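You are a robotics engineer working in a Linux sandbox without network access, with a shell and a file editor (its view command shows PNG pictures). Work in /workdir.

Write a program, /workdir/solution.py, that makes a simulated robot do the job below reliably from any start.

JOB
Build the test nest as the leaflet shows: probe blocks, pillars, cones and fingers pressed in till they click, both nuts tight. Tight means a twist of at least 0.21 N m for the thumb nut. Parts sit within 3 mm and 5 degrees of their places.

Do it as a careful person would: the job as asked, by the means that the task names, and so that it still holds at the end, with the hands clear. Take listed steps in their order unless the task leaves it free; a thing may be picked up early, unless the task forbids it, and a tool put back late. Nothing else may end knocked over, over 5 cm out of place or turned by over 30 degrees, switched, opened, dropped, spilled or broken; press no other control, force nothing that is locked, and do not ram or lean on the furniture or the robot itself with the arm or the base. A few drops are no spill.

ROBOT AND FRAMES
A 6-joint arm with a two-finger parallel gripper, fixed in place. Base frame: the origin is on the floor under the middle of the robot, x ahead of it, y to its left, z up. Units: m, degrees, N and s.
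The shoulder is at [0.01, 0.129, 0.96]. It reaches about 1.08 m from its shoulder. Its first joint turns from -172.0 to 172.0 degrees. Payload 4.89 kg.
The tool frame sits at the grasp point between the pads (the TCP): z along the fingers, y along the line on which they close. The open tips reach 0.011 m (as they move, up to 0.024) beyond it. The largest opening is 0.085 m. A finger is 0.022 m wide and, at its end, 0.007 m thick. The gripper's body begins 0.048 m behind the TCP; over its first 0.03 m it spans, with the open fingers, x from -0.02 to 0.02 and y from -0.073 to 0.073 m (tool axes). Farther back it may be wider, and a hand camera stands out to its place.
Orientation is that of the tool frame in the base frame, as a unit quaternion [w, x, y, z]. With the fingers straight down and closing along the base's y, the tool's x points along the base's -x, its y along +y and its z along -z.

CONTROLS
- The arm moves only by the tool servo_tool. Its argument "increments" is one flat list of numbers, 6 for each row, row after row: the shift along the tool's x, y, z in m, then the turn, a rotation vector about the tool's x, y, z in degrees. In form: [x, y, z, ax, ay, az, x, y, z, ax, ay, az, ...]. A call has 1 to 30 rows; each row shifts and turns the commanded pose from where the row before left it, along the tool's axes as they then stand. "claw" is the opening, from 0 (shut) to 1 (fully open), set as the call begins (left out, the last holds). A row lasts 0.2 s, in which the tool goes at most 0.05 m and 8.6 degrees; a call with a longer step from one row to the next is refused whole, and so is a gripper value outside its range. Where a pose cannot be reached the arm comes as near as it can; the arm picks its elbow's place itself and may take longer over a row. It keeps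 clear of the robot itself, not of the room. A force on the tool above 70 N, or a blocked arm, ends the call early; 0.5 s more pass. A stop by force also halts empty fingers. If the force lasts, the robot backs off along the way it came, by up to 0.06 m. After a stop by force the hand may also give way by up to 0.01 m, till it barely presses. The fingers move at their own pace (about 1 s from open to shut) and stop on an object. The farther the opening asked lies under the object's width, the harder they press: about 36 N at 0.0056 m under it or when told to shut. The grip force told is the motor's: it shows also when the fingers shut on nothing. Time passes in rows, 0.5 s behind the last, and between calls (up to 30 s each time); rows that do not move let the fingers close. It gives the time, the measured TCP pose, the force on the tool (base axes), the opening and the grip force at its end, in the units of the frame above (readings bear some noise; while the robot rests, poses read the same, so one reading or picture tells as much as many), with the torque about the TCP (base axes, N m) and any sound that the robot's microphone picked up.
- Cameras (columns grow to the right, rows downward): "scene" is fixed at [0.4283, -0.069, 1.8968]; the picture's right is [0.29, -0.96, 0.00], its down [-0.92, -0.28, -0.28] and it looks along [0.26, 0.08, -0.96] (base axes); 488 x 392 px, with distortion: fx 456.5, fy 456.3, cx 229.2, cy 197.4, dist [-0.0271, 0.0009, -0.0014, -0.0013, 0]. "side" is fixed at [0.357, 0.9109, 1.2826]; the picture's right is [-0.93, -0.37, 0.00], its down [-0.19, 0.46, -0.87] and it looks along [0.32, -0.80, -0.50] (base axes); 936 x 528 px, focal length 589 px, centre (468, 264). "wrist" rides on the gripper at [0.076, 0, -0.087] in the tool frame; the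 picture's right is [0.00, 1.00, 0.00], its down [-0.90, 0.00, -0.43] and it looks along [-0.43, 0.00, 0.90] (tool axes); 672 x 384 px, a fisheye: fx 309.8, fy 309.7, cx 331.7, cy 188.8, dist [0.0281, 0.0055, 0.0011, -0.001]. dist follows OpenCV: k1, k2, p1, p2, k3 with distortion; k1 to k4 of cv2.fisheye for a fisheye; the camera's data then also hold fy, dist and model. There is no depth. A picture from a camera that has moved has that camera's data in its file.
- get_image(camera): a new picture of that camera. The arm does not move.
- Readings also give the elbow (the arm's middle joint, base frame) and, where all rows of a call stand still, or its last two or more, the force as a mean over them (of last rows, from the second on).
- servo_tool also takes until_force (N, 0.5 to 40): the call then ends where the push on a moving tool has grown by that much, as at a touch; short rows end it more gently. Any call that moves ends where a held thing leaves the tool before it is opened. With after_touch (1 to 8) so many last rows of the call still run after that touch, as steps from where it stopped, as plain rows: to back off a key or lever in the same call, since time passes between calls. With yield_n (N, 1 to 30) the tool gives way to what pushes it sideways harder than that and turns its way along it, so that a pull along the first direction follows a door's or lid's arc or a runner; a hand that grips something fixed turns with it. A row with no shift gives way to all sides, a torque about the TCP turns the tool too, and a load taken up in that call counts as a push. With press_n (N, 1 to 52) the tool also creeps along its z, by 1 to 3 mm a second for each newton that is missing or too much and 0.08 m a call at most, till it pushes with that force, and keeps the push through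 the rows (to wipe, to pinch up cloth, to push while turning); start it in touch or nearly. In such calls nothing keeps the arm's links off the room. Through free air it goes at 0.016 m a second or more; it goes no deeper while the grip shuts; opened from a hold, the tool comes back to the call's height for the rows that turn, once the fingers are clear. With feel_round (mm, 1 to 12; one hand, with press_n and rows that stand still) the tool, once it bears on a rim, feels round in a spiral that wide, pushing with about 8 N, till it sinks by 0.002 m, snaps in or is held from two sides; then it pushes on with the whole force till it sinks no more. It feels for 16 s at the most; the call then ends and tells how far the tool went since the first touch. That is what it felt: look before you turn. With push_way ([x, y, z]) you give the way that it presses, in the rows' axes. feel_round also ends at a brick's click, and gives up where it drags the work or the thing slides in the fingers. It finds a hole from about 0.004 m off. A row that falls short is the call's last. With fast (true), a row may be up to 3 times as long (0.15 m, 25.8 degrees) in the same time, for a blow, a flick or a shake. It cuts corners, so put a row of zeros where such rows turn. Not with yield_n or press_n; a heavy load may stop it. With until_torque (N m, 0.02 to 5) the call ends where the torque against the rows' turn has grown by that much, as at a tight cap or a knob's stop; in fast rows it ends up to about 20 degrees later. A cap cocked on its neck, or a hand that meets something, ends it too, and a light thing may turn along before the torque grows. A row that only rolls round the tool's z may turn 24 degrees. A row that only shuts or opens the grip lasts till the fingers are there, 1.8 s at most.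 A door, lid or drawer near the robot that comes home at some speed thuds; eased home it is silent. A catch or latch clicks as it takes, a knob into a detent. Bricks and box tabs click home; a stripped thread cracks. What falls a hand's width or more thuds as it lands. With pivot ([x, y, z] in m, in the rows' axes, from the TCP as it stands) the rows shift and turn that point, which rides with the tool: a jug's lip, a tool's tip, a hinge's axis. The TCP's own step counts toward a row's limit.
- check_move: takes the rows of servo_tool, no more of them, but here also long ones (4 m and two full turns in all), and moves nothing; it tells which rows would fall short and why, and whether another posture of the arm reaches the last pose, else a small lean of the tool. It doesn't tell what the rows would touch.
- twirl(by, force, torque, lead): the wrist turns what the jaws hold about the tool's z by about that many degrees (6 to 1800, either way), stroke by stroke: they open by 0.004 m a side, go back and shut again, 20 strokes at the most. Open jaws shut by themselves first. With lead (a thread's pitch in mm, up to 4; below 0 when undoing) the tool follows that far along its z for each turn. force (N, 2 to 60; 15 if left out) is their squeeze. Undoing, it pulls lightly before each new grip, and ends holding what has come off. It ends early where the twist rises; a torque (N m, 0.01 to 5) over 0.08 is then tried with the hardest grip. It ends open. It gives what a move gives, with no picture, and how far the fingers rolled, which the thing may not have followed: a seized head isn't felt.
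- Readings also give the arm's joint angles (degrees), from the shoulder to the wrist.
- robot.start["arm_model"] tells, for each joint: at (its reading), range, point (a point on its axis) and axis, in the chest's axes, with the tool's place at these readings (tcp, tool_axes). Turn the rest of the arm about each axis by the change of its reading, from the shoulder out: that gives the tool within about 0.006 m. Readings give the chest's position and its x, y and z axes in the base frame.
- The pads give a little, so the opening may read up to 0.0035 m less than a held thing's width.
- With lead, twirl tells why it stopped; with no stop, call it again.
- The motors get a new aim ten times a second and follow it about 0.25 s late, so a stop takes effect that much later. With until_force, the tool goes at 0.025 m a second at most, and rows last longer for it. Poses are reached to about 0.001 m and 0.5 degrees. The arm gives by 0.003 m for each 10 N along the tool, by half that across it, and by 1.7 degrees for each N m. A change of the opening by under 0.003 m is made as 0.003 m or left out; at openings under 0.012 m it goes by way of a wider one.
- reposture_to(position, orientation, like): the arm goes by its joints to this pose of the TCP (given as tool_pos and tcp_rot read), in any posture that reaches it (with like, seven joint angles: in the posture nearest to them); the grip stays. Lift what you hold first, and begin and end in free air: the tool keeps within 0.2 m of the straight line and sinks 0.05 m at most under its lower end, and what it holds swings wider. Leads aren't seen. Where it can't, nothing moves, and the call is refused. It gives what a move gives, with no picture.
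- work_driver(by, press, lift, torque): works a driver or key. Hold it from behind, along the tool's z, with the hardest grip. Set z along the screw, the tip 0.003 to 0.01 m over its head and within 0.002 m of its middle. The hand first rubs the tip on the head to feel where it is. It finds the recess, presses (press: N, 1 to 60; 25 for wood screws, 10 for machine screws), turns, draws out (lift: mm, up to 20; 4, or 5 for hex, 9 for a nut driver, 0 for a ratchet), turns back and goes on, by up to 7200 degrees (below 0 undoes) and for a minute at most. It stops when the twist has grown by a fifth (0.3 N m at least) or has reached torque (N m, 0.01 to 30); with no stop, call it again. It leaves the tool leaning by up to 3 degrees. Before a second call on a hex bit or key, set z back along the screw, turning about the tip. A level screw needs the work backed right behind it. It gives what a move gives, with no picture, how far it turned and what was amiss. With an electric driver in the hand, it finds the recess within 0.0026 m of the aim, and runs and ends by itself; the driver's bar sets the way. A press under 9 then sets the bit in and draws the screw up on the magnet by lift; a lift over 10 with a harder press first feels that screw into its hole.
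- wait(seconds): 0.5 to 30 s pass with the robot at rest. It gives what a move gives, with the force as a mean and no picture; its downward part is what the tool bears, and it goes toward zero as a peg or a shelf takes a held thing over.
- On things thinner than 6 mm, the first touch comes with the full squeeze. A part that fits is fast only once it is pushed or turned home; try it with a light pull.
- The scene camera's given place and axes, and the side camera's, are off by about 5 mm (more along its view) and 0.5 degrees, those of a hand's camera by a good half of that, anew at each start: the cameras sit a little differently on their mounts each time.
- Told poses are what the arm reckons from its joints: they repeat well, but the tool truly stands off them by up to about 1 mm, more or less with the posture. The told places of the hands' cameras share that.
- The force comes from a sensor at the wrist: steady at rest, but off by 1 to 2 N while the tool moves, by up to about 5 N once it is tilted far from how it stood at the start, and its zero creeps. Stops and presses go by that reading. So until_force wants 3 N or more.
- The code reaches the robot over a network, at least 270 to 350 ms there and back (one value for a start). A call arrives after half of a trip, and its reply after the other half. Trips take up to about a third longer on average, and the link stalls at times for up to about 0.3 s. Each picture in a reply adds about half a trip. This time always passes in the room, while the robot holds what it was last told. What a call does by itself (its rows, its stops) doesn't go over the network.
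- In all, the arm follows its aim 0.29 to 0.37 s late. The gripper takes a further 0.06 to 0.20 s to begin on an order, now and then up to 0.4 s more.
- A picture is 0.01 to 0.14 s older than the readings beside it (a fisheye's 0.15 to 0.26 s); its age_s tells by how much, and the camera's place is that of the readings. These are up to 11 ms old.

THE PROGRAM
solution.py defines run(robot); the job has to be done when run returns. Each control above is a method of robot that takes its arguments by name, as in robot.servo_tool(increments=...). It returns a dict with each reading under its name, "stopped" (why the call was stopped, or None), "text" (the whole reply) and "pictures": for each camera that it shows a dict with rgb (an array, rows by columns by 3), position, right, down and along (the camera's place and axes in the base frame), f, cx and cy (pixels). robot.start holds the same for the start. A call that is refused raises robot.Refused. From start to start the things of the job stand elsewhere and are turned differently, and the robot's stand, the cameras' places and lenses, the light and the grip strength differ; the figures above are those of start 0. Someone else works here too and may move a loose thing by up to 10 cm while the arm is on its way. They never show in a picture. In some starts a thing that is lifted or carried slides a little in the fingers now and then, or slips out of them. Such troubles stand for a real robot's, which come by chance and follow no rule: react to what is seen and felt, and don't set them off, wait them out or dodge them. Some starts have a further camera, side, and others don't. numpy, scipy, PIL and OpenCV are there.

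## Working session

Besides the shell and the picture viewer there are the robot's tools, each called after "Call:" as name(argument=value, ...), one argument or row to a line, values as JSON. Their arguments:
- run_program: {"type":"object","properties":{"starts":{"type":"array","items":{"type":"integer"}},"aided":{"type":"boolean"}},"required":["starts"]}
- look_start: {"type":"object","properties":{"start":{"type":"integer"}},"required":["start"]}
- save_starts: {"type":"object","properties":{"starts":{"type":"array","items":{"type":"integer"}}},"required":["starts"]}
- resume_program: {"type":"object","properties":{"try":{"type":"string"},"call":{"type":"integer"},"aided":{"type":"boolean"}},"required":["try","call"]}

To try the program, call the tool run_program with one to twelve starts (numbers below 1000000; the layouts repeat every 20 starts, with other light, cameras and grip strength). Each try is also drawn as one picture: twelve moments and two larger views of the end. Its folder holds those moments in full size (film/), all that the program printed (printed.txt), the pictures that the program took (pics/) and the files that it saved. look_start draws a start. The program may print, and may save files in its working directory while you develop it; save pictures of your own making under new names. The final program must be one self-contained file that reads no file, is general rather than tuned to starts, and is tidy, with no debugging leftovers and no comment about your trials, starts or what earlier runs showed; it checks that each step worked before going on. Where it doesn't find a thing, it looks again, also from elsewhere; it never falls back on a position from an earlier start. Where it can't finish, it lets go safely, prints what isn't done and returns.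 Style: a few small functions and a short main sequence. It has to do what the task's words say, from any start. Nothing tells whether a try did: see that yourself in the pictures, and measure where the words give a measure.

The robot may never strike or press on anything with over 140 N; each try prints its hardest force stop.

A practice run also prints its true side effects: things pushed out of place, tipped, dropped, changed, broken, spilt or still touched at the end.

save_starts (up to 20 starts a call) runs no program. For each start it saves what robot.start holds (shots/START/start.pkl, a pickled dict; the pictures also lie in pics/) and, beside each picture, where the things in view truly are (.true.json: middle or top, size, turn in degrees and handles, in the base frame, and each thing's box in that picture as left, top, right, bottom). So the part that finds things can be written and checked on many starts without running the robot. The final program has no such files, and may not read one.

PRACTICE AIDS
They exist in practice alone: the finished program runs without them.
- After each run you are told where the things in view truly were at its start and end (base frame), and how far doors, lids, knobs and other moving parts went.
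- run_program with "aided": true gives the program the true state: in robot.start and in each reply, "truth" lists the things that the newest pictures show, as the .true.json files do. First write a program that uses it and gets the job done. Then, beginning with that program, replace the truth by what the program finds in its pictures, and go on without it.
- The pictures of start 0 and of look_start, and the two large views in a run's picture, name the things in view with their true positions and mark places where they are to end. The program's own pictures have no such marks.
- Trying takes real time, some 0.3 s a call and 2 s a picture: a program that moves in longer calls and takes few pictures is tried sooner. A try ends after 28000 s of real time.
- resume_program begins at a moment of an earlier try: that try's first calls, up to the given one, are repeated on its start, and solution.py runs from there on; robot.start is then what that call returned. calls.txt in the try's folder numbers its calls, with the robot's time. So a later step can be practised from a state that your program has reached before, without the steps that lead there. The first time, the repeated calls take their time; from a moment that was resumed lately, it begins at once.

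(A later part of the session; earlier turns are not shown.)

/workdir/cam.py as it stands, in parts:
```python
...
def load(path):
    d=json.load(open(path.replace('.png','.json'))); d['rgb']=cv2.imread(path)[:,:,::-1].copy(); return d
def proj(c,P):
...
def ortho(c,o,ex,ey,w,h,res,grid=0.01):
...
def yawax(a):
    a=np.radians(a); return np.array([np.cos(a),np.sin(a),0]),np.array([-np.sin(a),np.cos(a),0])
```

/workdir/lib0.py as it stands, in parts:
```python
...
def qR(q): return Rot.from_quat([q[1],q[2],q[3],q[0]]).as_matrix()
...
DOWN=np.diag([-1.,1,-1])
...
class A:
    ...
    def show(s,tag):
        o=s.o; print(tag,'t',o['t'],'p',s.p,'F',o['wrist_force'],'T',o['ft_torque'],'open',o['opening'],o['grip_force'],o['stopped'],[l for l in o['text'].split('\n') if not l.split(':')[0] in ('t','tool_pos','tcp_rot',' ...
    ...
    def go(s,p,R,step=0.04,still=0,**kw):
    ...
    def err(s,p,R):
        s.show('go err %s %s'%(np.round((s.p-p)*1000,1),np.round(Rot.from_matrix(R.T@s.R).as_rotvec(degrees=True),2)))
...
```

Call:
run_program(
  starts=[1,3],
  aided=true,
)

```text
start 1: the program ran to its end; ended at 136 s after 69 calls; force stops 0; side effects: none; picture: runs/003_start1/film.png
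truly, at the start (base frame, m): nest base middle [0.645, 0.11, 0.8], turned 92.0 degrees; carrier plate middle [0.542, -0.202, 0.771], turned -73.0 degrees; reference board middle [0.715, -0.105, 0.764], turned -90.0 degrees; spacer sleeve middle [0.819, -0.232, 0.76], turned -13.0 degrees; spacer sleeve middle [0.769, 0.048, 0.76], turned -58.0 degrees; press bar middle [0.495, 0.125, 0.762], turned -94.0 degrees; red probe block middle [0.532, 0.602, 0.75], turned 168.0 degrees; blue probe block middle [0.447, 0.332, 0.749], turned 15.0 degrees; yellow probe block middle [0.727, 0.577, 0.752], turned -120.0 degrees; support pillar middle [0.809, 0.428, 0.747], turned 37.0 degrees; support pillar middle [0.529, 0.286, 0.747], turned -11.0 degrees; support pillar middle [0.455, 0.294, 0.747], turned 80.0 degrees; support pillar middle [0.459, 0.392, 0.747], turned 43.0 degrees; guide cone middle [0.454, 0.488, 0.746], turned -154.0 degrees; guide cone middle [0.474, 0.568, 0.746], turned -38.0 degrees; guide cone middle [0.791, 0.571, 0.746], turned -89.0 degrees
truly, at the end (base frame, m): nest base middle [0.645, 0.11, 0.8], turned 92.0 degrees; carrier plate middle [0.542, -0.202, 0.771], turned -73.0 degrees; reference board middle [0.715, -0.105, 0.764], turned -90.0 degrees; spacer sleeve middle [0.819, -0.232, 0.76], turned -13.0 degrees; spacer sleeve middle [0.769, 0.048, 0.76], turned -58.0 degrees; press bar middle [0.495, 0.125, 0.762], turned -94.0 degrees; red probe block middle [0.532, 0.602, 0.75], turned 168.0 degrees; blue probe block middle [0.447, 0.332, 0.749], turned 15.0 degrees; yellow probe block middle [0.727, 0.577, 0.752], turned -120.0 degrees; support pillar middle [0.809, 0.428, 0.747], turned 37.0 degrees; support pillar middle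 [0.529, 0.286, 0.747], turned -11.0 degrees; support pillar middle [0.455, 0.294, 0.747], turned 80.0 degrees; support pillar middle [0.459, 0.392, 0.747], turned 43.0 degrees; guide cone middle [0.454, 0.488, 0.746], turned -154.0 degrees; guide cone middle [0.474, 0.568, 0.746], turned -38.0 degrees; guide cone middle [0.791, 0.571, 0.746], turned -89.0 degrees
, 0.08, 0.12] open 0.0853 0.0 None ['mean force: [0.05, 1.7, -0.77]']
go err [0.  0.3 0.1] [-0.32  0.06 -0.05] t 73.8 p [ 0.7072 -0.1262  0.8788] F [0.8, 0.5, -0.5] T [-0.07, 0.1, 0.01] open 0.0853 0.0 None ['mean force: [0.87, 0.41, -0.24]']
go err [ 0.6 -0.   0.7] [-0.16 -0.03 -0.04] t 79.5 p [ 0.7078 -0.0835  0.8794] F [0.4, 0.1, 0.6] T [0.0, 0.05, 0.0] open 0.0853 0.1 None ['mean force: [0.5, -0.22, 0.27]']
go err [ 0.2  0.1 -0. ] [-0.11  0.17 -0.02] t 83.4 p [0.515  0.1251 0.8892] F [0.5, 1.6, -1.3] T [-0.23, 0.12, 0.1] open 0.0853 0.1 None ['mean force: [0.12, 1.86, -1.1]']
go err [-0.9  0.2  0. ] [0.19 0.13 0.2 ] t 87.4 p [0.4863 0.1037 0.8887] F [0.4, 0.8, -0.2] T [-0.12, 0.07, 0.03] open 0.0853 0.0 None ['mean force: [0.47, 0.58, -0.13]']
go err [0.1 0.2 0.2] [-0.07 -0.09 -0.36] t 92.9 p [0.4873 0.1467 0.8889] F [0.5, -0.4, 0.2] T [0.08, 0.09, 0.02] open 0.0853 0.1 None ['mean force: [0.54, -0.21, 0.07]']
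go err [-0.4 -1.  -1.5] [-0.11  0.    0.46] t 96.3 p [0.5996 0.099  0.9985] F [-0.4, 0.1, 0.3] T [-0.01, -0.05, 0.0] open 0.0853 0.0 None []
go err [-1.4  0.6  0.1] [ 0.02  0.04 -0.11] t 99.5 p [0.6346 0.4206 0.9132] F [0.3, 1.4, -0.9] T [-0.17, 0.09, 0.08] open 0.0853 0.1 None ['mean force: [0.51, 2.06, -0.99]']
go err [ 0.4 -0.2  0.2] [ 0.16  0.32 -0.08] t 103.8 p [0.6204 0.3797 0.909 ] F [0.6, 0.4, 0.4] T [-0.05, 0.08, 0.02] open 0.0853 0.0 None ['mean force: [0.83, 0.24, 0.24]']
go err [-0.1  0.   0.5] [ 0.07  0.09 -0.2 ] t 110.1 p [0.6062 0.4577 0.9093] F [0.6, -0.1, 0.1] T [0.05, 0.12, 0.01] open 0.0853 0.0 None ['mean force: [0.64, -0.14, 0.04]']
[0.383  0.7105 1.0454]
go err [0.5 0.1 1.8] [-0.33  0.12 -0.09] t 114.4 p [0.3835 0.7106 1.0472] F [0.3, 1.7, -0.5] T [-0.19, 0.08, 0.07] open 0.0853 0.1 None ['mean force: [-0.4, 1.8, -0.5]']
shut t 118.9 p [0.3837 0.7105 1.0472] F [0.1, 1.6, -0.5] T [-0.17, 0.07, 0.06] open 0.0 26.1 None ['mean force: [0.1, 1.7, -0.45]']
go err [-0.2 -0.5  0.5] [-0.32 -0.06  0.2 ] t 123.8 p [0.3828 0.71   1.0459] F [-0.8, 1.7, -1.1] T [-0.19, 0.01, -0.02] open 0.0 26.8 None ['mean force: [-0.52, 1.7, -0.98]']
claw t 126.8 p [0.3828 0.71   1.0459] F [-0.7, 1.9, -1.2] T [-0.19, 0.02, -0.01] open 0.0209 0.1 None ['mean force: [-0.61, 1.74, -1.11]']
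claw t 130.4 p [0.3829 0.71   1.0459] F [-0.5, 1.8, -1.0] T [-0.2, 0.04, 0.0] open 0.0428 0.1 None ['mean force: [-0.6, 1.76, -1.13]']
claw t 134.3 p [0.3828 0.71   1.0459] F [-0.6, 1.9, -1.0] T [-0.22, 0.03, 0.0] open 0.0853 0.1 None ['mean force: [-0.59, 1.79, -1.1]']

start 3: the program ran to its end; ended at 126 s after 69 calls; force stops 0; side effects: none; picture: runs/003_start3/film.png
truly, at the start (base frame, m): nest base middle [0.745, 0.083, 0.8], turned -93.0 degrees; carrier plate middle [0.619, -0.174, 0.771], turned -85.0 degrees; reference board middle [0.819, -0.125, 0.764], turned -102.0 degrees; spacer sleeve middle [0.897, -0.318, 0.76], turned 63.0 degrees; spacer sleeve middle [0.899, -0.269, 0.76], turned -70.0 degrees; press bar middle [0.614, 0.103, 0.762], turned -95.0 degrees; red probe block middle [0.849, 0.251, 0.753], turned -18.0 degrees; blue probe block middle [0.526, 0.314, 0.749], turned 84.0 degrees; yellow probe block middle [0.958, 0.401, 0.752], turned 96.0 degrees; support pillar middle [0.544, 0.256, 0.747], turned -171.0 degrees; support pillar middle [0.865, 0.381, 0.747], turned 42.0 degrees; support pillar middle [0.689, 0.235, 0.747], turned -1.0 degrees; support pillar middle [0.881, 0.268, 0.747], turned 142.0 degrees; guide cone middle [0.783, 0.515, 0.746], turned 95.0 degrees; guide cone middle [0.55, 0.384, 0.746], turned -53.0 degrees; guide cone middle [0.544, 0.084, 0.746], turned -114.0 degrees
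truly, at the end (base frame, m): nest base middle [0.745, 0.083, 0.8], turned -93.0 degrees; carrier plate middle [0.619, -0.174, 0.771], turned -85.0 degrees; reference board middle [0.819, -0.125, 0.764], turned -102.0 degrees; spacer sleeve middle [0.897, -0.318, 0.76], turned 63.0 degrees; spacer sleeve middle [0.899, -0.269, 0.76], turned -70.0 degrees; press bar middle [0.614, 0.103, 0.762], turned -95.0 degrees; red probe block middle [0.849, 0.251, 0.753], turned -18.0 degrees; blue probe block middle [0.526, 0.314, 0.749], turned 84.0 degrees; yellow probe block middle [0.958, 0.401, 0.752], turned 96.0 degrees; support pillar middle [0.544, 0.256, 0.747], turned -171.0 degrees; support pillar middle [0.865, 0.381, 0.747], turned 42.0 degrees; support pillar middle [0.689, 0.235, 0.747], turned -1.0 degrees; support pillar middle [0.881, 0.268, 0.747], turned 142.0 degrees; guide cone middle [0.783, 0.515, 0.746], turned 95.0 degrees; guide cone middle [0.55, 0.384, 0.746], turned -53.0 degrees; guide cone middle [0.544, 0.084, 0.746], turned -114.0 degrees
open 0.0851 0.1 None ['mean force: [-0.55, 0.09, 0.73]']
go err [ 0.3  0.1 -0.4] [-0.06 -0.32 -0.05] t 64.3 p [ 0.8115 -0.1464  0.8783] F [0.4, 0.0, 0.5] T [-0.01, 0.07, -0.01] open 0.0851 0.2 None ['mean force: [0.82, 0.04, 0.5]']
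go err [-0.3  0.5 -0.5] [-0.07 -0.09 -0.04] t 69.7 p [ 0.8109 -0.103   0.8782] F [0.3, -0.3, 1.1] T [0.05, 0.04, 0.0] open 0.0851 0.1 None ['mean force: [0.39, -0.1, 0.76]']
go err [0.1 0.4 0.4] [0.23 0.17 0.04] t 73.5 p [0.6339 0.1034 0.8896] F [-0.8, -0.6, 0.2] T [0.07, -0.18, -0.04] open 0.0851 0.0 None ['mean force: [-0.59, -0.14, 0.4]']
go err [-0.3 -0.2 -0.1] [ 0.04 -0.25  0.2 ] t 77.2 p [0.6059 0.0813 0.8886] F [0.9, 0.7, 0.3] T [-0.1, 0.13, 0.01] open 0.0851 0.0 None ['mean force: [0.76, 0.43, 0.35]']
go err [ 1.  -0.5 -0.2] [0.   0.   0.21] t 82.7 p [0.6072 0.124  0.8885] F [0.8, 0.5, 0.8] T [-0.07, 0.11, -0.01] open 0.0851 0.2 None ['mean force: [0.74, 0.24, 0.64]']
go err [-0.3  0.2  0.3] [ 0.    0.34 -0.23] t 85.9 p [0.5997 0.1002 1.0003] F [0.9, 0.1, 0.3] T [-0.01, 0.13, -0.01] open 0.0851 0.0 None []
go err [0.6 0.1 0.2] [ 0.17 -0.42  0.38] t 88.9 p [0.6366 0.4201 0.9133] F [0.4, -1.0, 0.1] T [0.11, -0.01, -0.03] open 0.0851 0.1 None ['mean force: [0.34, -0.07, 0.36]']
go err [ 0.2  0.  -0.2] [-0.08 -0.08 -0.32] t 93.2 p [0.6202 0.3799 0.9086] F [0.5, 0.1, 0.4] T [-0.03, 0.1, -0.01] open 0.0851 0.1 None ['mean force: [0.63, 0.12, 0.62]']
go err [ 0.5  0.1 -0. ] [ 0.03 -0.16  0.05] t 99.1 p [0.6068 0.4578 0.9088] F [0.2, -0.5, 0.7] T [0.07, 0.03, 0.0] open 0.0851 0.0 None ['mean force: [0.26, -0.42, 0.57]']
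[ 0.4341 -0.5026  0.9444]
go err [-0.8 -0.1 -4.5] [-0.35  0.35 -0.03] t 105.9 p [ 0.4333 -0.5027  0.9399] F [0.4, -0.4, 0.6] T [0.04, 0.02, -0.04] open 0.0851 0.1 None ['mean force: [0.41, -0.88, 0.53]']
shut t 110.0 p [ 0.4334 -0.5025  0.9399] F [0.6, -0.2, 0.4] T [0.01, 0.07, -0.04] open 0.0 27.8 None ['mean force: [0.59, -0.29, 0.47]']
go err [ 0.2 -0.2  0.3] [ 0.12 -0.04 -0.13] t 114.8 p [ 0.4343 -0.5028  0.9447] F [0.9, 0.3, 0.4] T [-0.07, 0.1, -0.03] open 0.0 27.5 None ['mean force: [0.77, 0.09, 0.33]']
claw t 117.5 p [ 0.4343 -0.5028  0.9447] F [0.8, 0.2, 0.5] T [-0.05, 0.1, -0.04] open 0.0207 0.0 None ['mean force: [0.9, 0.25, 0.27]']
claw t 120.8 p [ 0.4343 -0.5028  0.9447] F [0.9, 0.2, 0.1] T [-0.05, 0.11, -0.04] open 0.0428 0.2 None ['mean force: [0.93, 0.25, 0.25]']
claw t 124.2 p [ 0.4343 -0.5028  0.9447] F [0.8, 0.4, 0.2] T [-0.08, 0.1, -0.03] open 0.0851 0.0 None ['mean force: [0.94, 0.26, 0.23]']
```

```bash
cd /workdir; ls runs runs/*/ | head -40; ls -la --time-style=full-iso runs/*start[13]/printed.txt runs/*start[13]/pics/000_wrist.png
```

```text
runs:
002_start0
003_start1
003_start3

runs/002_start0/:
calls.txt
film
film.png
pics
printed.txt
solution.py

runs/003_start1/:
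calls.txt
film
film.png
log.pkl
pics
printed.txt
solution.py

runs/003_start3/:
calls.txt
film
film.png
log.pkl
pics
printed.txt
solution.py
-rw-r--r-- 1 agent agent 391356 1970-01-01 00:00:00.000000000 +0000 runs/003_start1/pics/000_wrist.png
-rw-r--r-- 1 agent agent   6475 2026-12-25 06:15:39.268035532 +0000 runs/003_start1/printed.txt
-rw-r--r-- 1 agent agent 408096 1970-01-01 00:00:00.000000000 +0000 runs/003_start3/pics/000_wrist.png
-rw-r--r-- 1 agent agent   6722 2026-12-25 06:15:33.146436194 +0000 runs/003_start3/printed.txt
```

```bash
cd /workdir; head -15 runs/003_start1/printed.txt | cut -c1-170; python3 - <<'E'
from cam import *
import pickle
from lib0 import qR
L=pickle.load(open('runs/003_start1/log.pkl','rb'))
S=[l for l in L if l['cam']=='side']
ims=[]
for i,l in enumerate(S):
    R=qR(l['o']['tcp_rot']); p=np.array(l['o']['tool_pos'])
    ex=R[:,0] if i<2 else R[:,1]
    if i in (0,1,2,5):
        ims.append(ortho(l['pic'],p-0.1*R[:,2],ex,-R[:,2],0.26,0.30,0.0004))
cv2.imwrite('v/a.png',np.vstack([np.hstack(ims[:2]),np.hstack(ims[2:])]))
E
```

```text
[{'name': 'nest base', 'centre': [0.645, 0.11, 0.8], 'size': [0.23, 0.16, 0.119], 'yaw': 92.0, 'tilt': 0, 'foot_top_z': [0.74, 0.859]}]
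go err [-0.1  1.   0.4] [-0.11  0.   -0.11] t 3.6 p [0.5999 0.101  1.0004] F [0.4, 0.4, 0.3] T [-0.04, 0.08, 0.02] open 0.0853 0.1 None []
go err [0.  1.  0.3] [-0.11 -0.11 -0.11] t 4.8 p [0.6    0.101  1.0003] F [0.5, 0.2, 0.3] T [-0.03, 0.08, 0.01] open 0.0853 0.0 None ['mean force: [0.34, 0.32, 0.32]']
go err [0.  1.  0.3] [-0.11 -0.11 -0.11] t 6.0 p [0.6    0.101  1.0003] F [0.3, 0.4, 0.2] T [-0.05, 0.05, 0.01] open 0.0853 0.0 None ['mean force: [0.32, 0.31, 0.32]']
go err [0.  1.  0.3] [-0.11 -0.11 -0.11] t 7.2 p [0.6    0.101  1.0003] F [0.2, 0.3, 0.3] T [-0.04, 0.05, 0.02] open 0.0853 0.1 None ['mean force: [0.34, 0.31, 0.3]']
go err [ 0.3 -0.5  0.3] [-0.11 -0.11 -0.11] t 8.4 p [0.6003 0.0995 1.0003] F [0.4, 0.8, 0.3] T [-0.11, 0.07, 0.01] open 0.0853 0.0 None []
go err [-0.4  0.2  0. ] [0.34 0.23 0.46] t 9.5 p [0.5996 0.1002 1.    ] F [0.3, 0.3, 0.0] T [-0.04, 0.04, 0.03] open 0.0853 0.0 None []
go err [-0.4  0.2  0. ] [-0.11 -0.11 -0.11] t 10.7 p [0.5996 0.1002 1.    ] F [0.1, 0.5, -0.1] T [-0.1, 0.03, 0.01] open 0.0853 0.0 None []
go err [-0.4  0.2  0. ] [-0.11 -0.11 -0.11] t 11.9 p [0.5996 0.1002 1.    ] F [0.1, 0.4, 0.1] T [-0.08, 0.02, 0.02] open 0.0853 0.1 None []
go err [-0.4  0.2  0. ] [-0.11 -0.11 -0.11] t 13.2 p [0.5996 0.1002 1.    ] F [0.0, 0.4, 0.1] T [-0.09, 0.02, 0.01] open 0.0853 0.0 None []
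go err [-0.4  0.2  0. ] [-0.11 -0.11 -0.11] t 14.4 p [0.5996 0.1002 1.    ] F [0.1, 0.4, 0.0] T [-0.09, 0.02, 0.02] open 0.0853 0.0 None []
go err [-0.4  0.2  0. ] [-0.11 -0.11 -0.11] t 15.6 p [0.5996 0.1002 1.    ] F [0.3, 0.4, -0.2] T [-0.07, 0.06, 0.02] open 0.0853 0.1 None []
go err [-0.4  0.2  0. ] [-0.11 -0.11 -0.11] t 16.8 p [0.5996 0.1002 1.    ] F [0.3, 0.3, 0.0] T [-0.06, 0.06, 0.02] open 0.0853 0.0 None []
go err [-0.4  0.2  0. ] [-0.11 -0.11 -0.11] t 17.9 p [0.5996 0.1002 1.    ] F [0.2, 0.3, 0.0] T [-0.06, 0.04, 0.01] open 0.0853 0.1 None []
go err [ 0.6 -0.4 -0.8] [ 0.02  0.04 -0.11] t 19.9 p [0.6616 0.1096 0.9203] F [-0.1, 1.8, -1.1] T [-0.24, 0.04, 0.11] open 0.0853 0.1 None ['mean force: [0.11, 2.0, -1.06
```

View /workdir/v/a.png

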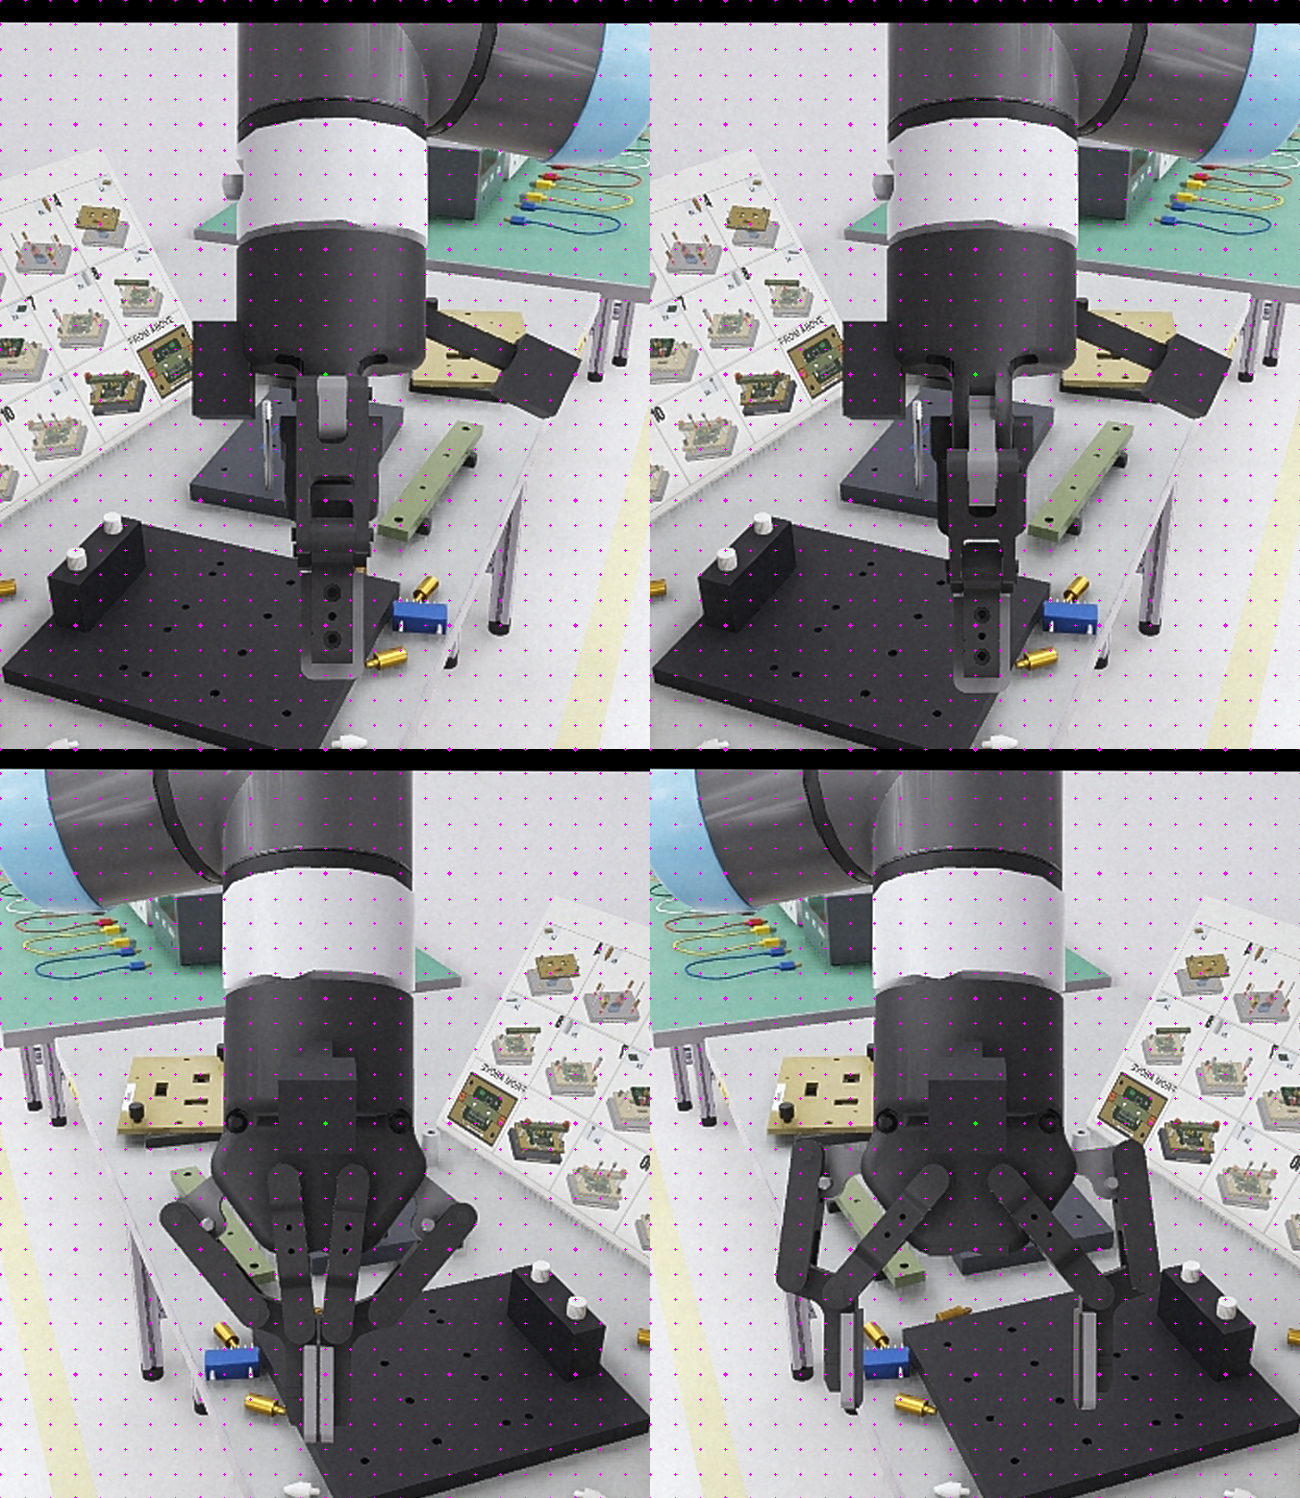

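```bash
cd /workdir; cat > ba.py <<'E'
from cam import *
import pickle,sys
from scipy.optimize import least_squares
from lib0 import qR
np.set_printoptions(precision=2,suppress=True,linewidth=200)
RC=np.array([[0,1,0],[-0.9030,0,-0.4297],[-0.4297,0,0.9030]])
def blob(c,P,r):
    res=0.0002; w=2*r+0.009
    im=ortho(c,P,[1,0,0],[0,1,0],w,w,res,0).astype(float).max(2)
    ring=np.r_[im[0],im[-1],im[:,0],im[:,-1]]
    bg=np.median(ring); lo=im.min()
    if lo>0.45*bg or np.percentile(ring,5)<0.6*bg: return None
    m=(im<(bg+lo)/2)
    n,lab,st,ce=cv2.connectedComponentsWithStats(m.astype(np.uint8))
    k=1+np.argmax(st[1:,4]); rr=np.sqrt(st[k,4]/np.pi)*res
    if abs(rr-r)>0.0012: return None
    Q=np.array(P)+[(ce[k][0]+.5)*res-w/2,w/2-(ce[k][1]+.5)*res,0]
    return Q,rr
def cor(c,x):
    R=np.array([c['right'],c['down'],c['along']]).T
    R2=R@Rot.from_rotvec(x[3:6]/1000).as_matrix(); d=dict(c); d['position']=np.array(c['position'])+R@x[:3]/1000
    d['right'],d['down'],d['along']=R2.T; return d
M={'nest base':(0.76,[(78,58,3),(-78,58,3),(-78,-58,3),(78,-58,3),(-41,30,2.6),(-41,10,2.6),(25,24,2.6),(41,24,2.6),(-16,-26,2.6),(16,-26,2.6)],range(0,6)),
 'carrier plate':(0.764,[(97,0,4),(-97,0,4),(-40,61,2.6),(-68,30,2.6),(40,-61,2.6),(68,-30,2.6)],range(6,9)),
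 'press bar':(0.768,[(97,0,4),(-97,0,4),(34,0,3),(-34,0,3)],range(12,15))}
for run in sys.argv[1:]:
  L=pickle.load(open(f'runs/{run}/log.pkl','rb')); 
  T={t['name']:t for l in L for t in (l['truth'] or [])}
  obs=[];P0=[];rad=[];grp=[]
  for n,(z,pts,idx) in M.items():
    t=T[n]; ex,ey=yawax(t['yaw']); c0=np.array(t['centre']); c0[2]=z
    for (a,b,r) in pts:
        P=c0+a/1000*ex+b/1000*ey; rs=[]
        for i in idx:
            c=L[i]['pic']; q=blob(c,P,r/1000)
            if q is not None:
                q=blob(c,q[0],r/1000)
            if q is not None: obs.append((i,len(P0),proj(c,q[0]))); rs.append(q[1]*2000)
        P0.append(P); rad.append(rs); grp.append(n)
  P0=np.array(P0); ims=sorted({o[0] for o in obs})
  def res(x,full=True):
    P=P0+x[6:6+3*len(P0)].reshape(-1,3)/1000; e=x[6+3*len(P0):].reshape(-1,6)
    cs={i:cor(cor(L[i]['pic'],x[:6]),e[k]) for k,i in enumerate(ims)}
    r=np.array([proj(cs[i],P[j])-uv for i,j,uv in obs]).ravel()/0.12
    return np.r_[r,(e[:,:3]/0.3).ravel(),(e[:,3:]/0.7).ravel(),x[:3]/3,x[3:6]/6,x[6:6+3*len(P0)]/20]
  s=least_squares(res,np.zeros(6+3*len(P0)+6*len(ims)),loss='soft_l1',f_scale=2)
  x=s.x; print(run,'mount',x[:6],'rms px',np.std(s.fun[:2*len(obs)])*.12,len(obs)); print('per-view rms',x[6+3*len(P0):].reshape(-1,6).std(0))
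  P=P0+x[6:6+3*len(P0)].reshape(-1,3)/1000
  np.save(f'runs/{run}/mount.npy',x[:6])
  for n in M:
    k=[j for j,g in enumerate(grp) if g==n]; Q=P[k]
    c=Q[:4].mean(0) if n=='nest base' else Q[:2].mean(0); d=Q[0]-Q[1]; ex,ey=yawax(np.degrees(np.arctan2(d[1],d[0])))
    print(n,c*1000,np.degrees(np.arctan2(d[1],d[0])),T[n]['centre'],T[n]['yaw'])
    for j in k: print('  ',np.array([(P[j]-c)@ex,(P[j]-c)@ey,P[j][2]])*1000,np.round(np.median(rad[j]),2),len(rad[j]))
E
python3 ba.py 003_start1 003_start3
```

```text
003_start1 mount [2.49 1.83 0.27 1.22 2.94 3.95] rms px 0.061519001084077464 82
per-view rms [0.05 0.04 0.11 0.12 0.1  0.21]
nest base [644.37 109.08 761.19] 91.8390664323729 [0.645, 0.11, 0.8] 92.0
   [ 78.03  57.99 761.47] 5.7 6
   [-77.99  57.99 761.07] 5.71 6
   [-78.01 -57.96 760.89] 5.69 6
   [ 77.98 -58.02 761.32] 5.66 6
   [-39.99  28.03 761.17] 4.61 5
   [-40.05   8.03 761.09] 4.75 6
   [ 25.97  21.97 761.35] 4.63 6
   [ 42.01  21.98 761.27] 4.55 5
   [-15.95 -27.97 761.11] 4.74 5
   [ 15.99 -28.06 761.13] 4.75 5
carrier plate [ 541.39 -202.55  763.86] -73.39234697586912 [0.542, -0.202, 0.771] -73.0
   [ 97.8    0.   763.81] 8.26 2
   [-97.8    0.   763.91] 8.39 3
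   [-40.    61.55 763.55] 4.63 3
   [-68.95  30.05 763.68] 4.82 3
   [ 39.99 -61.48 763.61] 4.61 3
   [ 68.86 -29.89 763.24] 4.7 3
press bar [494.53 124.77 768.19] -94.34479390697533 [0.495, 0.125, 0.762] -94.0
   [ 97.47  -0.   768.47] 8.33 1
   [-97.47  -0.   767.91] 8.53 3
   [ 35.5    0.16 767.52] 5.78 2
   [-34.5    0.15 767.7 ] 5.97 3
003_start3 mount [-1.19 -0.28 -0.13  2.32  0.2  -5.16] rms px 0.07535553133602155 88
per-view rms [0.14 0.11 0.22 0.22 0.23 0.35]
nest base [744.19  82.55 762.17] -93.1912462697864 [0.745, 0.083, 0.8] -93.0
   [ 77.53  57.67 762.39] 5.41 6
   [-77.54  57.67 762.29] 5.5 6
   [-77.58 -57.7  761.99] 5.32 6
   [ 77.59 -57.63 762.02] 5.4 6
   [-39.8   27.87 762.08] 4.48 6
   [-39.79   7.94 762.16] 4.45 6
   [ 25.87  21.92 761.92] 4.43 6
   [ 41.77  21.91 762.01] 4.35 5
   [-15.92 -27.85 762.05] 4.37 6
   [ 15.92 -27.81 762.01] 4.6 5
carrier plate [ 618.25 -175.09  764.67] -84.9083811285534 [0.619, -0.174, 0.771] -85.0
   [ 97.22  -0.   764.54] 8.32 3
   [-97.22  -0.   764.8 ] 8.3 3
   [-39.66  61.13 764.44] 4.6 3
   [-68.45  29.85 764.37] 4.69 3
   [ 39.78 -61.05 764.04] 4.59 3
   [ 68.52 -29.73 764.09] 4.58 3
press bar [613.46 102.57 768.44] -94.7758017832805 [0.614, 0.103, 0.762] -95.0
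   [ 97.39   0.   768.55] 8.09 3
   [-97.39  -0.   768.33] 8.52 3
   [ 34.72  -0.   768.36] 5.62 3
   [-34.77  -0.05 768.36] 5.46 3
```

```bash
cd /workdir; cat >> cam.py <<'E'
def cor(c,x):
    R=np.array([c['right'],c['down'],c['along']]).T
    R2=R@Rot.from_rotvec(x[3:6]/1000).as_matrix(); d=dict(c); d['position']=np.array(c['position'])+R@x[:3]/1000
    d['right'],d['down'],d['along']=R2.T; return d
E
python3 - <<'E'
from cam import *
import pickle
L=pickle.load(open('runs/003_start1/log.pkl','rb')); m=np.load('runs/003_start1/mount.npy')
W=[cor(l['pic'],m) for l in L if l['cam']=='wrist']
a=ortho(W[15],[0.62,0.41,0.752],*yawax(-90),0.36,0.40,0.0004)
b=ortho(W[17],[0.62,0.41,0.752],*yawax(-90),0.36,0.40,0.0004)
cv2.imwrite('v/a.png',np.hstack([a,b]))
c=load('runs/002_start0/pics/026_wrist.png');d=load('runs/002_start0/pics/029_wrist.png')
def view(c,P,yaw):
    ex,ey=yawax(yaw); v=np.array(c['position'])-P; 
    ey=np.cross(v,ex); ey/=np.linalg.norm(ey)
    return ortho(c,P,ex,ey,0.06,0.06,0.00012,0.005)
ims=[view(c,np.array([0.56,0.335,0.747]),92-0),view(c,np.array([0.55,0.274,0.75]),-127+180),view(c,np.array([0.525,0.399,0.749]),-163-90),view(d,np.array([0.589,0.507,0.746]),-166)]
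cv2.imwrite('v/b.png',np.hstack(ims))
E
```

```text
(no output)
```

View /workdir/v/a.png

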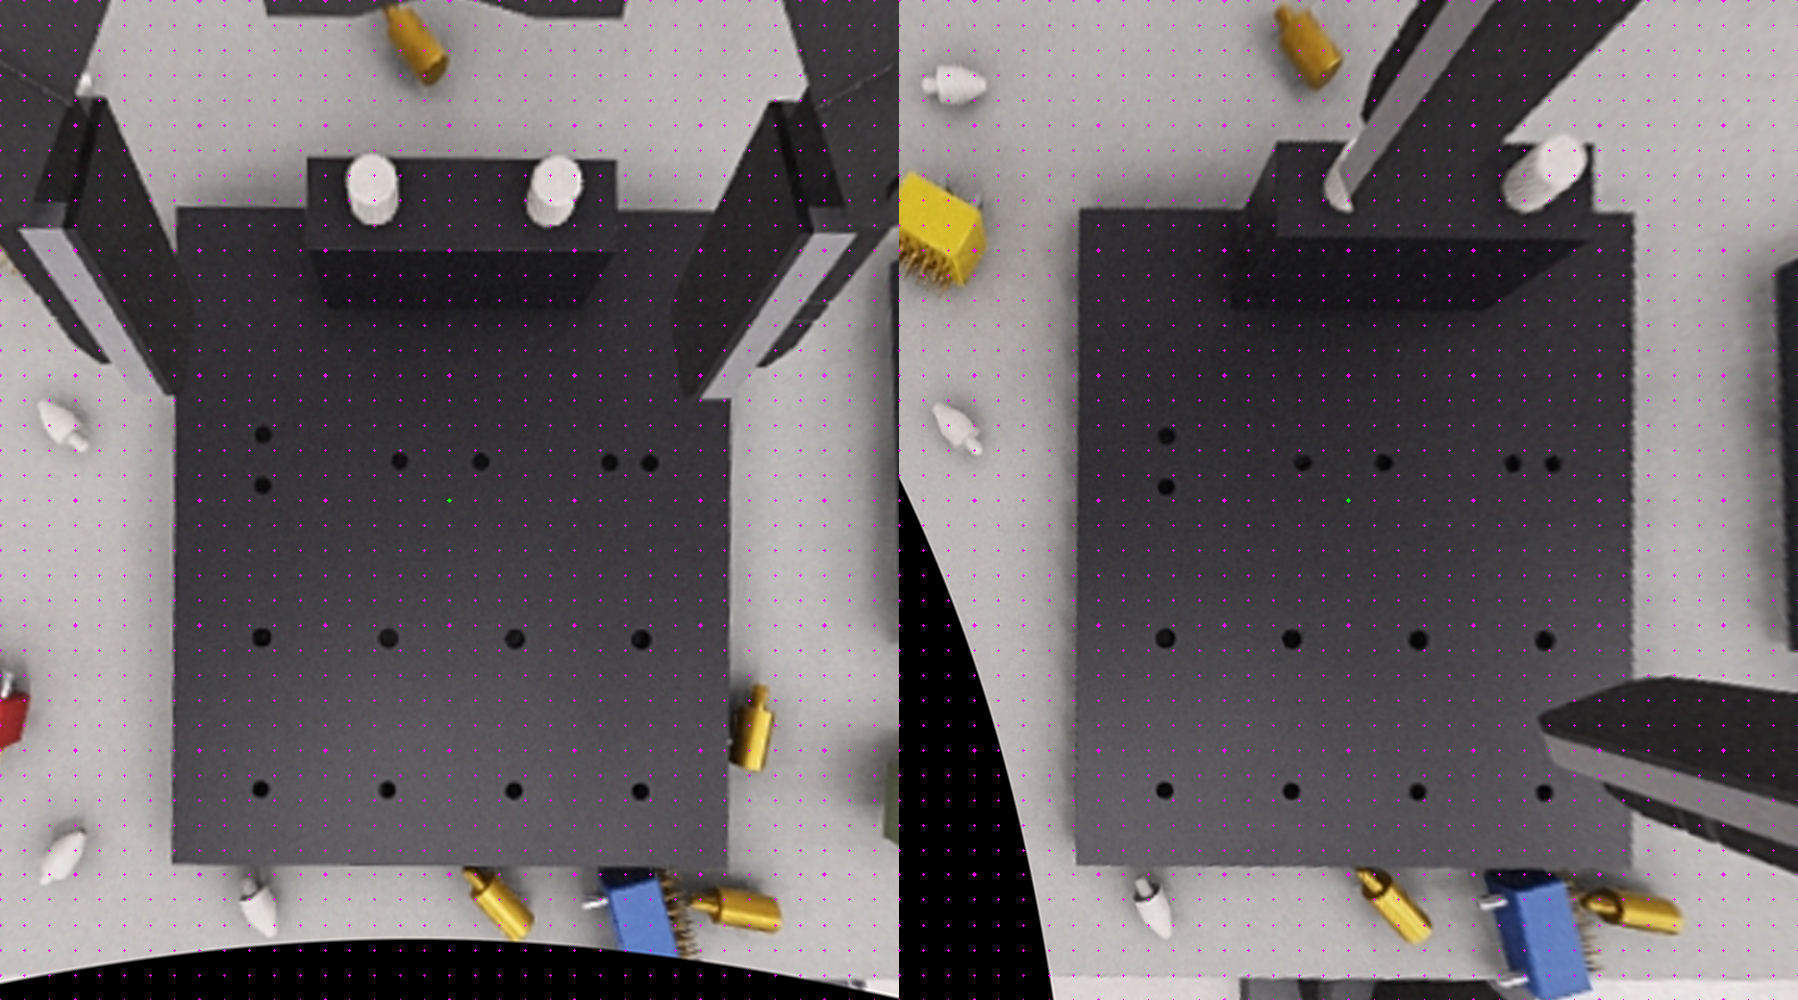

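View /workdir/v/b.png

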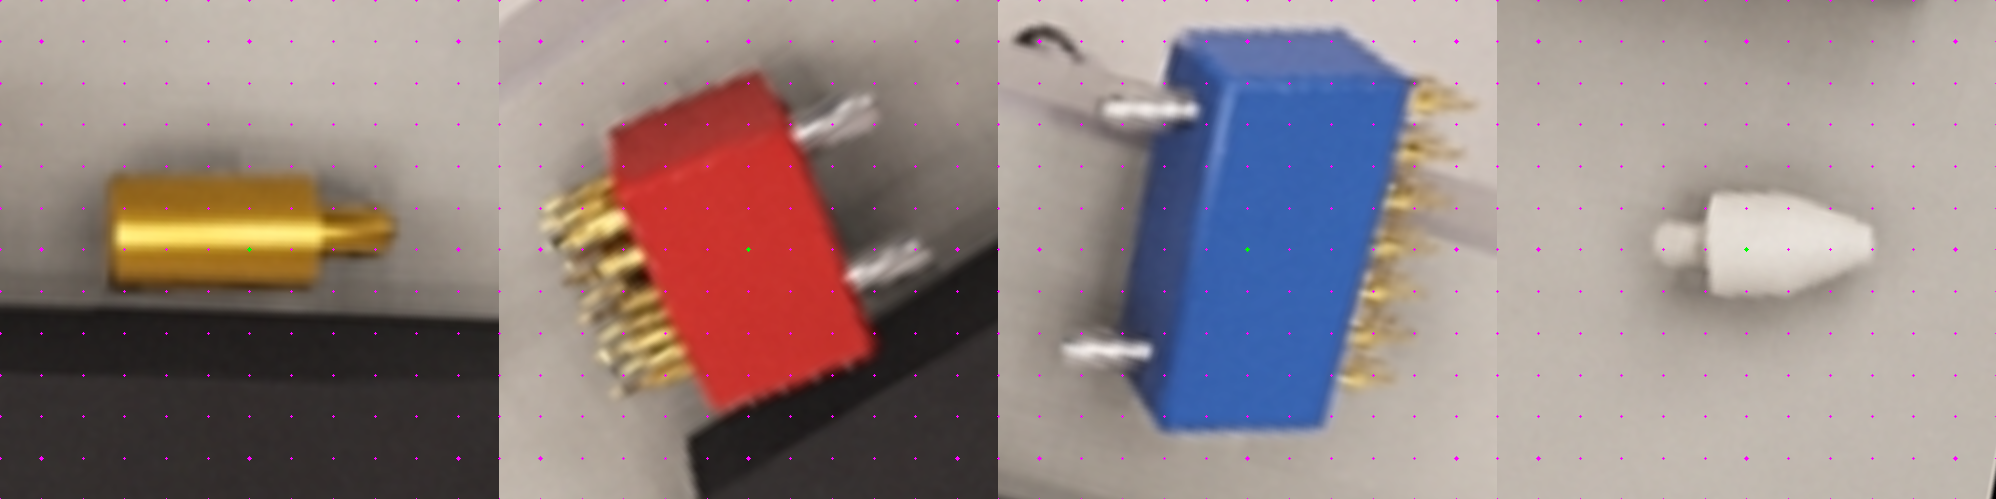

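```bash
cd /workdir; cat >> lib0.py <<'E'
SH=np.array([0.06,0,0.96]); Z=np.array([0,0,1.])
LIM=np.array([[-170,170],[-95,112],[2,164],[-66,273],[-170,170],[-175,175]])
def fk(q):
    q=np.radians(q); er=np.array([np.cos(q[0]),np.sin(q[0]),0]); et=np.cross(Z,er)
    el=SH+0.425*(np.sin(q[1])*er+np.cos(q[1])*Z); w1=el+0.392*(np.sin(q[1]+q[2])*er+np.cos(q[1]+q[2])*Z)
    ps=q[1]+q[2]-q[3]; u=np.cos(ps)*er-np.sin(ps)*Z; d=-np.cos(ps)*Z-np.sin(ps)*er
    W=w1+0.134*et+0.1*u; z=np.sin(q[4])*d+np.cos(q[4])*et; x=-np.cos(q[5])*u-np.sin(q[5])*np.cross(z,u)
    return W+0.242*z,np.array([x,np.cross(z,x),z]).T
def ik(p,R):
    z=R[:,2]; W=p-0.242*z-SH; q1=np.arctan2(W[1],W[0])-np.arcsin(0.134/np.hypot(W[0],W[1]))
    er=np.array([np.cos(q1),np.sin(q1),0]); et=np.cross(Z,er); q5=np.arccos(z@et); ps=np.arctan2(-z@er,-z[2])
    u=np.cos(ps)*er-np.sin(ps)*Z; q6=np.arctan2(-R[:,0]@np.cross(z,u),-R[:,0]@u); t=W-0.1*u; r,h=t@er,t[2]
    c=(r*r+h*h-0.425**2-0.392**2)/(2*0.425*0.392)
    if abs(c)>1: return None
    q3=np.arccos(c); q2=np.arctan2(r,h)-np.arctan2(0.392*np.sin(q3),0.425+0.392*c)
    q=np.degrees([q1,q2,q3,q2+q3-ps,q5,q6])
    return q if ((q>LIM[:,0]+2)&(q<LIM[:,1]-2)).all() else None
def jgo(a,p,R,speed=1.0,**kw):
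    q0=ik(a.p,a.R); q1=ik(np.array(p),R); assert q1 is not None,(p,R)
    n=1
    while True:
        P=[fk(q0+(q1-q0)*i/n) for i in range(n+1)]
        rows=[np.r_[P[i][1].T@(P[i+1][0]-P[i][0]),Rot.from_matrix(P[i][1].T@P[i+1][1]).as_rotvec(degrees=True)] for i in range(n)]
        if all(np.linalg.norm(r[:3])<0.048*speed and np.linalg.norm(r[3:])<8.4*speed for r in rows): break
        n+=1
    for i in range(0,n,30): a.rows(rows[i:i+30],**kw)
    a.err(p,R)
E
python3 - <<'E'
from lib0 import *
for s in range(20):
    d=pickle.load(open(f'shots/{s}/start.pkl','rb')); q=np.delete(d['joint angles'],2); p,R=fk(q)
    print(s,q,np.round((p-d['tool_pos'])*1000,1),np.abs(ik(np.array(d['tool_pos']),qR(d['tcp_rot']))-q).max().round(2),list(d['pictures']))
E
cat lib0.py > solution.py; cat >> solution.py <<'E'
import sys
def run(robot):
    sys.stdout=open('out.txt','w')
    a=A(robot)
    p=np.array([0.62,0.1,1.0])
    jgo(a,p,DOWN,speed=2.5,fast=True)
    rng=np.random.default_rng(0)
    for L,n in [(0.0006,1),(0.001,1),(0.0015,1),(0.002,1),(0.004,1),(0.002,5),(0.004,5),(0.01,3),(0.03,1),(0.03,5)]:
        for k in range(5):
            d=rng.normal(size=3); d*=L/np.linalg.norm(d); p0=a.p.copy(); R0=a.R.copy()
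            a.rows([np.r_[a.R.T@d/n,0,0,0]]*n)
            print(L,n,'d',np.round(d*1000,1),'err',np.round((a.p-p0-d)*1000,1),np.round(Rot.from_matrix(R0.T@a.R).as_rotvec(degrees=True),2),a.o['joint angles'])
    for k in range(8):
        p0=a.p.copy(); R0=a.R.copy()
        a.rows([[0,0,0.001,0,0,0]]*10)
        print('down err',np.round((a.p-p0-R0[:,2]*0.01)*1000,1),np.round(Rot.from_matrix(R0.T@a.R).as_rotvec(degrees=True),2))
    jgo(a,[0.52,-0.02,0.85],DOWN)
    for cl in (1,0.75,0.5,0.35,0.25,0.15,0.0):
        a.rows([[0]*6],claw=cl); a.show('claw')
        a.go([0.52,-0.02,0.775],DOWN)
        a.rows([[0,0,0.002,0,0,0]]*20,until_force=4); a.show('touch')
        a.rows([[0]*6]*2); a.show('rest')
        a.go([0.52,-0.02,0.79],DOWN)
    sys.stdout.flush()
E
```

```text
0 [ 21.2   1.1 111.1 112.1  89.9  21.3] [-0.5 -0.3 -0.3] 0.14 ['scene', 'wrist', 'side']
1 [ 51.3  -2.2 111.2 108.9  89.9  51.3] [ 0.5 -0.3 -0. ] 0.08 ['scene', 'wrist', 'side']
2 [ 37.1 -13.9 111.7  97.8  90.   37.1] [-0.2  0.1  0.3] 0.04 ['scene', 'wrist', 'side']
3 [  1.   -0.2 100.4 100.2  89.9   1. ] [-0.1  0.5  0.2] 0.06 ['scene', 'wrist', 'side']
4 [ -6.   -5.9 103.   97.2  90.   -6. ] [ 0.2 -0.4  0.8] 0.05 ['scene', 'wrist', 'side']
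5 [ 41.7   4.9 108.1 113.   90.   41.7] [-0.5 -0.  -0. ] 0.04 ['scene', 'wrist', 'side']
6 [-22.9   2.5 105.  107.4  89.9 -22.7] [-0.1 -0.2 -0.3] 0.06 ['scene', 'wrist', 'side']
7 [ -6.    2.9 109.9 112.9  90.1  -6. ] [ 0.1 -0.3  0.2] 0.07 ['scene', 'wrist', 'side']
8 [  5.    1.7 106.3 108.   90.    5. ] [ 0.2  0.5 -0.3] 0.06 ['scene', 'wrist', 'side']
9 [ 18.5 -10.4 111.6 101.2  90.   18.4] [-0.4  0.1 -0.2] 0.07 ['scene', 'wrist', 'side']
10 [-51.2  -2.9 116.4 113.5  90.  -51.2] [-0.2 -0.2 -0.4] 0.06 ['scene', 'wrist', 'side']
11 [-54.9   3.  107.8 110.8  90.  -54.9] [-0.4 -0.1  0.2] 0.04 ['scene', 'wrist', 'side']
12 [-12.9   4.5 107.3 111.8  90.  -12.9] [ 0.2 -0.2  0.2] 0.05 ['scene', 'wrist', 'side']
13 [ 11.1   1.5  99.1 100.6  90.1  11.2] [-0.1  0.1  0.3] 0.03 ['scene', 'wrist', 'side']
14 [  1.   13.1  98.4 111.5  90.    1. ] [-0.1  0.5  0.6] 0.08 ['scene', 'wrist', 'side']
15 [ 26.    3.5 107.2 110.7  90.   26. ] [ 0.  -0.   0.3] 0.05 ['scene', 'wrist', 'side']
16 [ 20.8  -1.4 113.2 111.7  89.9  20.8] [-0.4  0.1 -0.8] 0.13 ['scene', 'wrist', 'side']
17 [-35.1  -4.1 104.1 100.   90.  -35.1] [0.  0.  0.3] 0.05 ['scene', 'wrist', 'side']
18 [ 7.6  3.9 94.6 98.5 90.   7.6] [ 0.  -0.1  0.4] 0.05 ['scene', 'wrist', 'side']
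19 [  9.2  -0.7 101.5 100.8  90.    9.2] [-0.   0.2  0.5] 0.08 ['scene', 'wrist', 'side']
```

Call:
run_program(
  starts=[1],
)

```text
start 1: the program ran to its end; ended at 160 s after 95 calls; force stops 0; side effects: none; picture: runs/004_start1/film.png
truly, at the start (base frame, m): nest base middle [0.645, 0.11, 0.8], turned 92.0 degrees; carrier plate middle [0.542, -0.202, 0.771], turned -73.0 degrees; reference board middle [0.715, -0.105, 0.764], turned -90.0 degrees; spacer sleeve middle [0.819, -0.232, 0.76], turned -13.0 degrees; spacer sleeve middle [0.769, 0.048, 0.76], turned -58.0 degrees; press bar middle [0.495, 0.125, 0.762], turned -94.0 degrees; red probe block middle [0.532, 0.602, 0.75], turned 168.0 degrees; blue probe block middle [0.447, 0.332, 0.749], turned 15.0 degrees; yellow probe block middle [0.727, 0.577, 0.752], turned -120.0 degrees; support pillar middle [0.809, 0.428, 0.747], turned 37.0 degrees; support pillar middle [0.529, 0.286, 0.747], turned -11.0 degrees; support pillar middle [0.455, 0.294, 0.747], turned 80.0 degrees; support pillar middle [0.459, 0.392, 0.747], turned 43.0 degrees; guide cone middle [0.454, 0.488, 0.746], turned -154.0 degrees; guide cone middle [0.474, 0.568, 0.746], turned -38.0 degrees; guide cone middle [0.791, 0.571, 0.746], turned -89.0 degrees
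truly, at the end (base frame, m): nest base middle [0.645, 0.11, 0.8], turned 92.0 degrees; carrier plate middle [0.542, -0.202, 0.771], turned -73.0 degrees; reference board middle [0.715, -0.105, 0.764], turned -90.0 degrees; spacer sleeve middle [0.819, -0.232, 0.76], turned -13.0 degrees; spacer sleeve middle [0.769, 0.048, 0.76], turned -58.0 degrees; press bar middle [0.495, 0.125, 0.762], turned -94.0 degrees; red probe block middle [0.532, 0.602, 0.75], turned 168.0 degrees; blue probe block middle [0.447, 0.332, 0.749], turned 15.0 degrees; yellow probe block middle [0.727, 0.577, 0.752], turned -120.0 degrees; support pillar middle [0.809, 0.428, 0.747], turned 37.0 degrees; support pillar middle [0.529, 0.286, 0.747], turned -11.0 degrees; support pillar middle [0.455, 0.294, 0.747], turned 80.0 degrees; support pillar middle [0.459, 0.392, 0.747], turned 43.0 degrees; guide cone middle [0.454, 0.488, 0.746], turned -154.0 degrees; guide cone middle [0.474, 0.568, 0.746], turned -38.0 degrees; guide cone middle [0.791, 0.571, 0.746], turned -89.0 degrees
```

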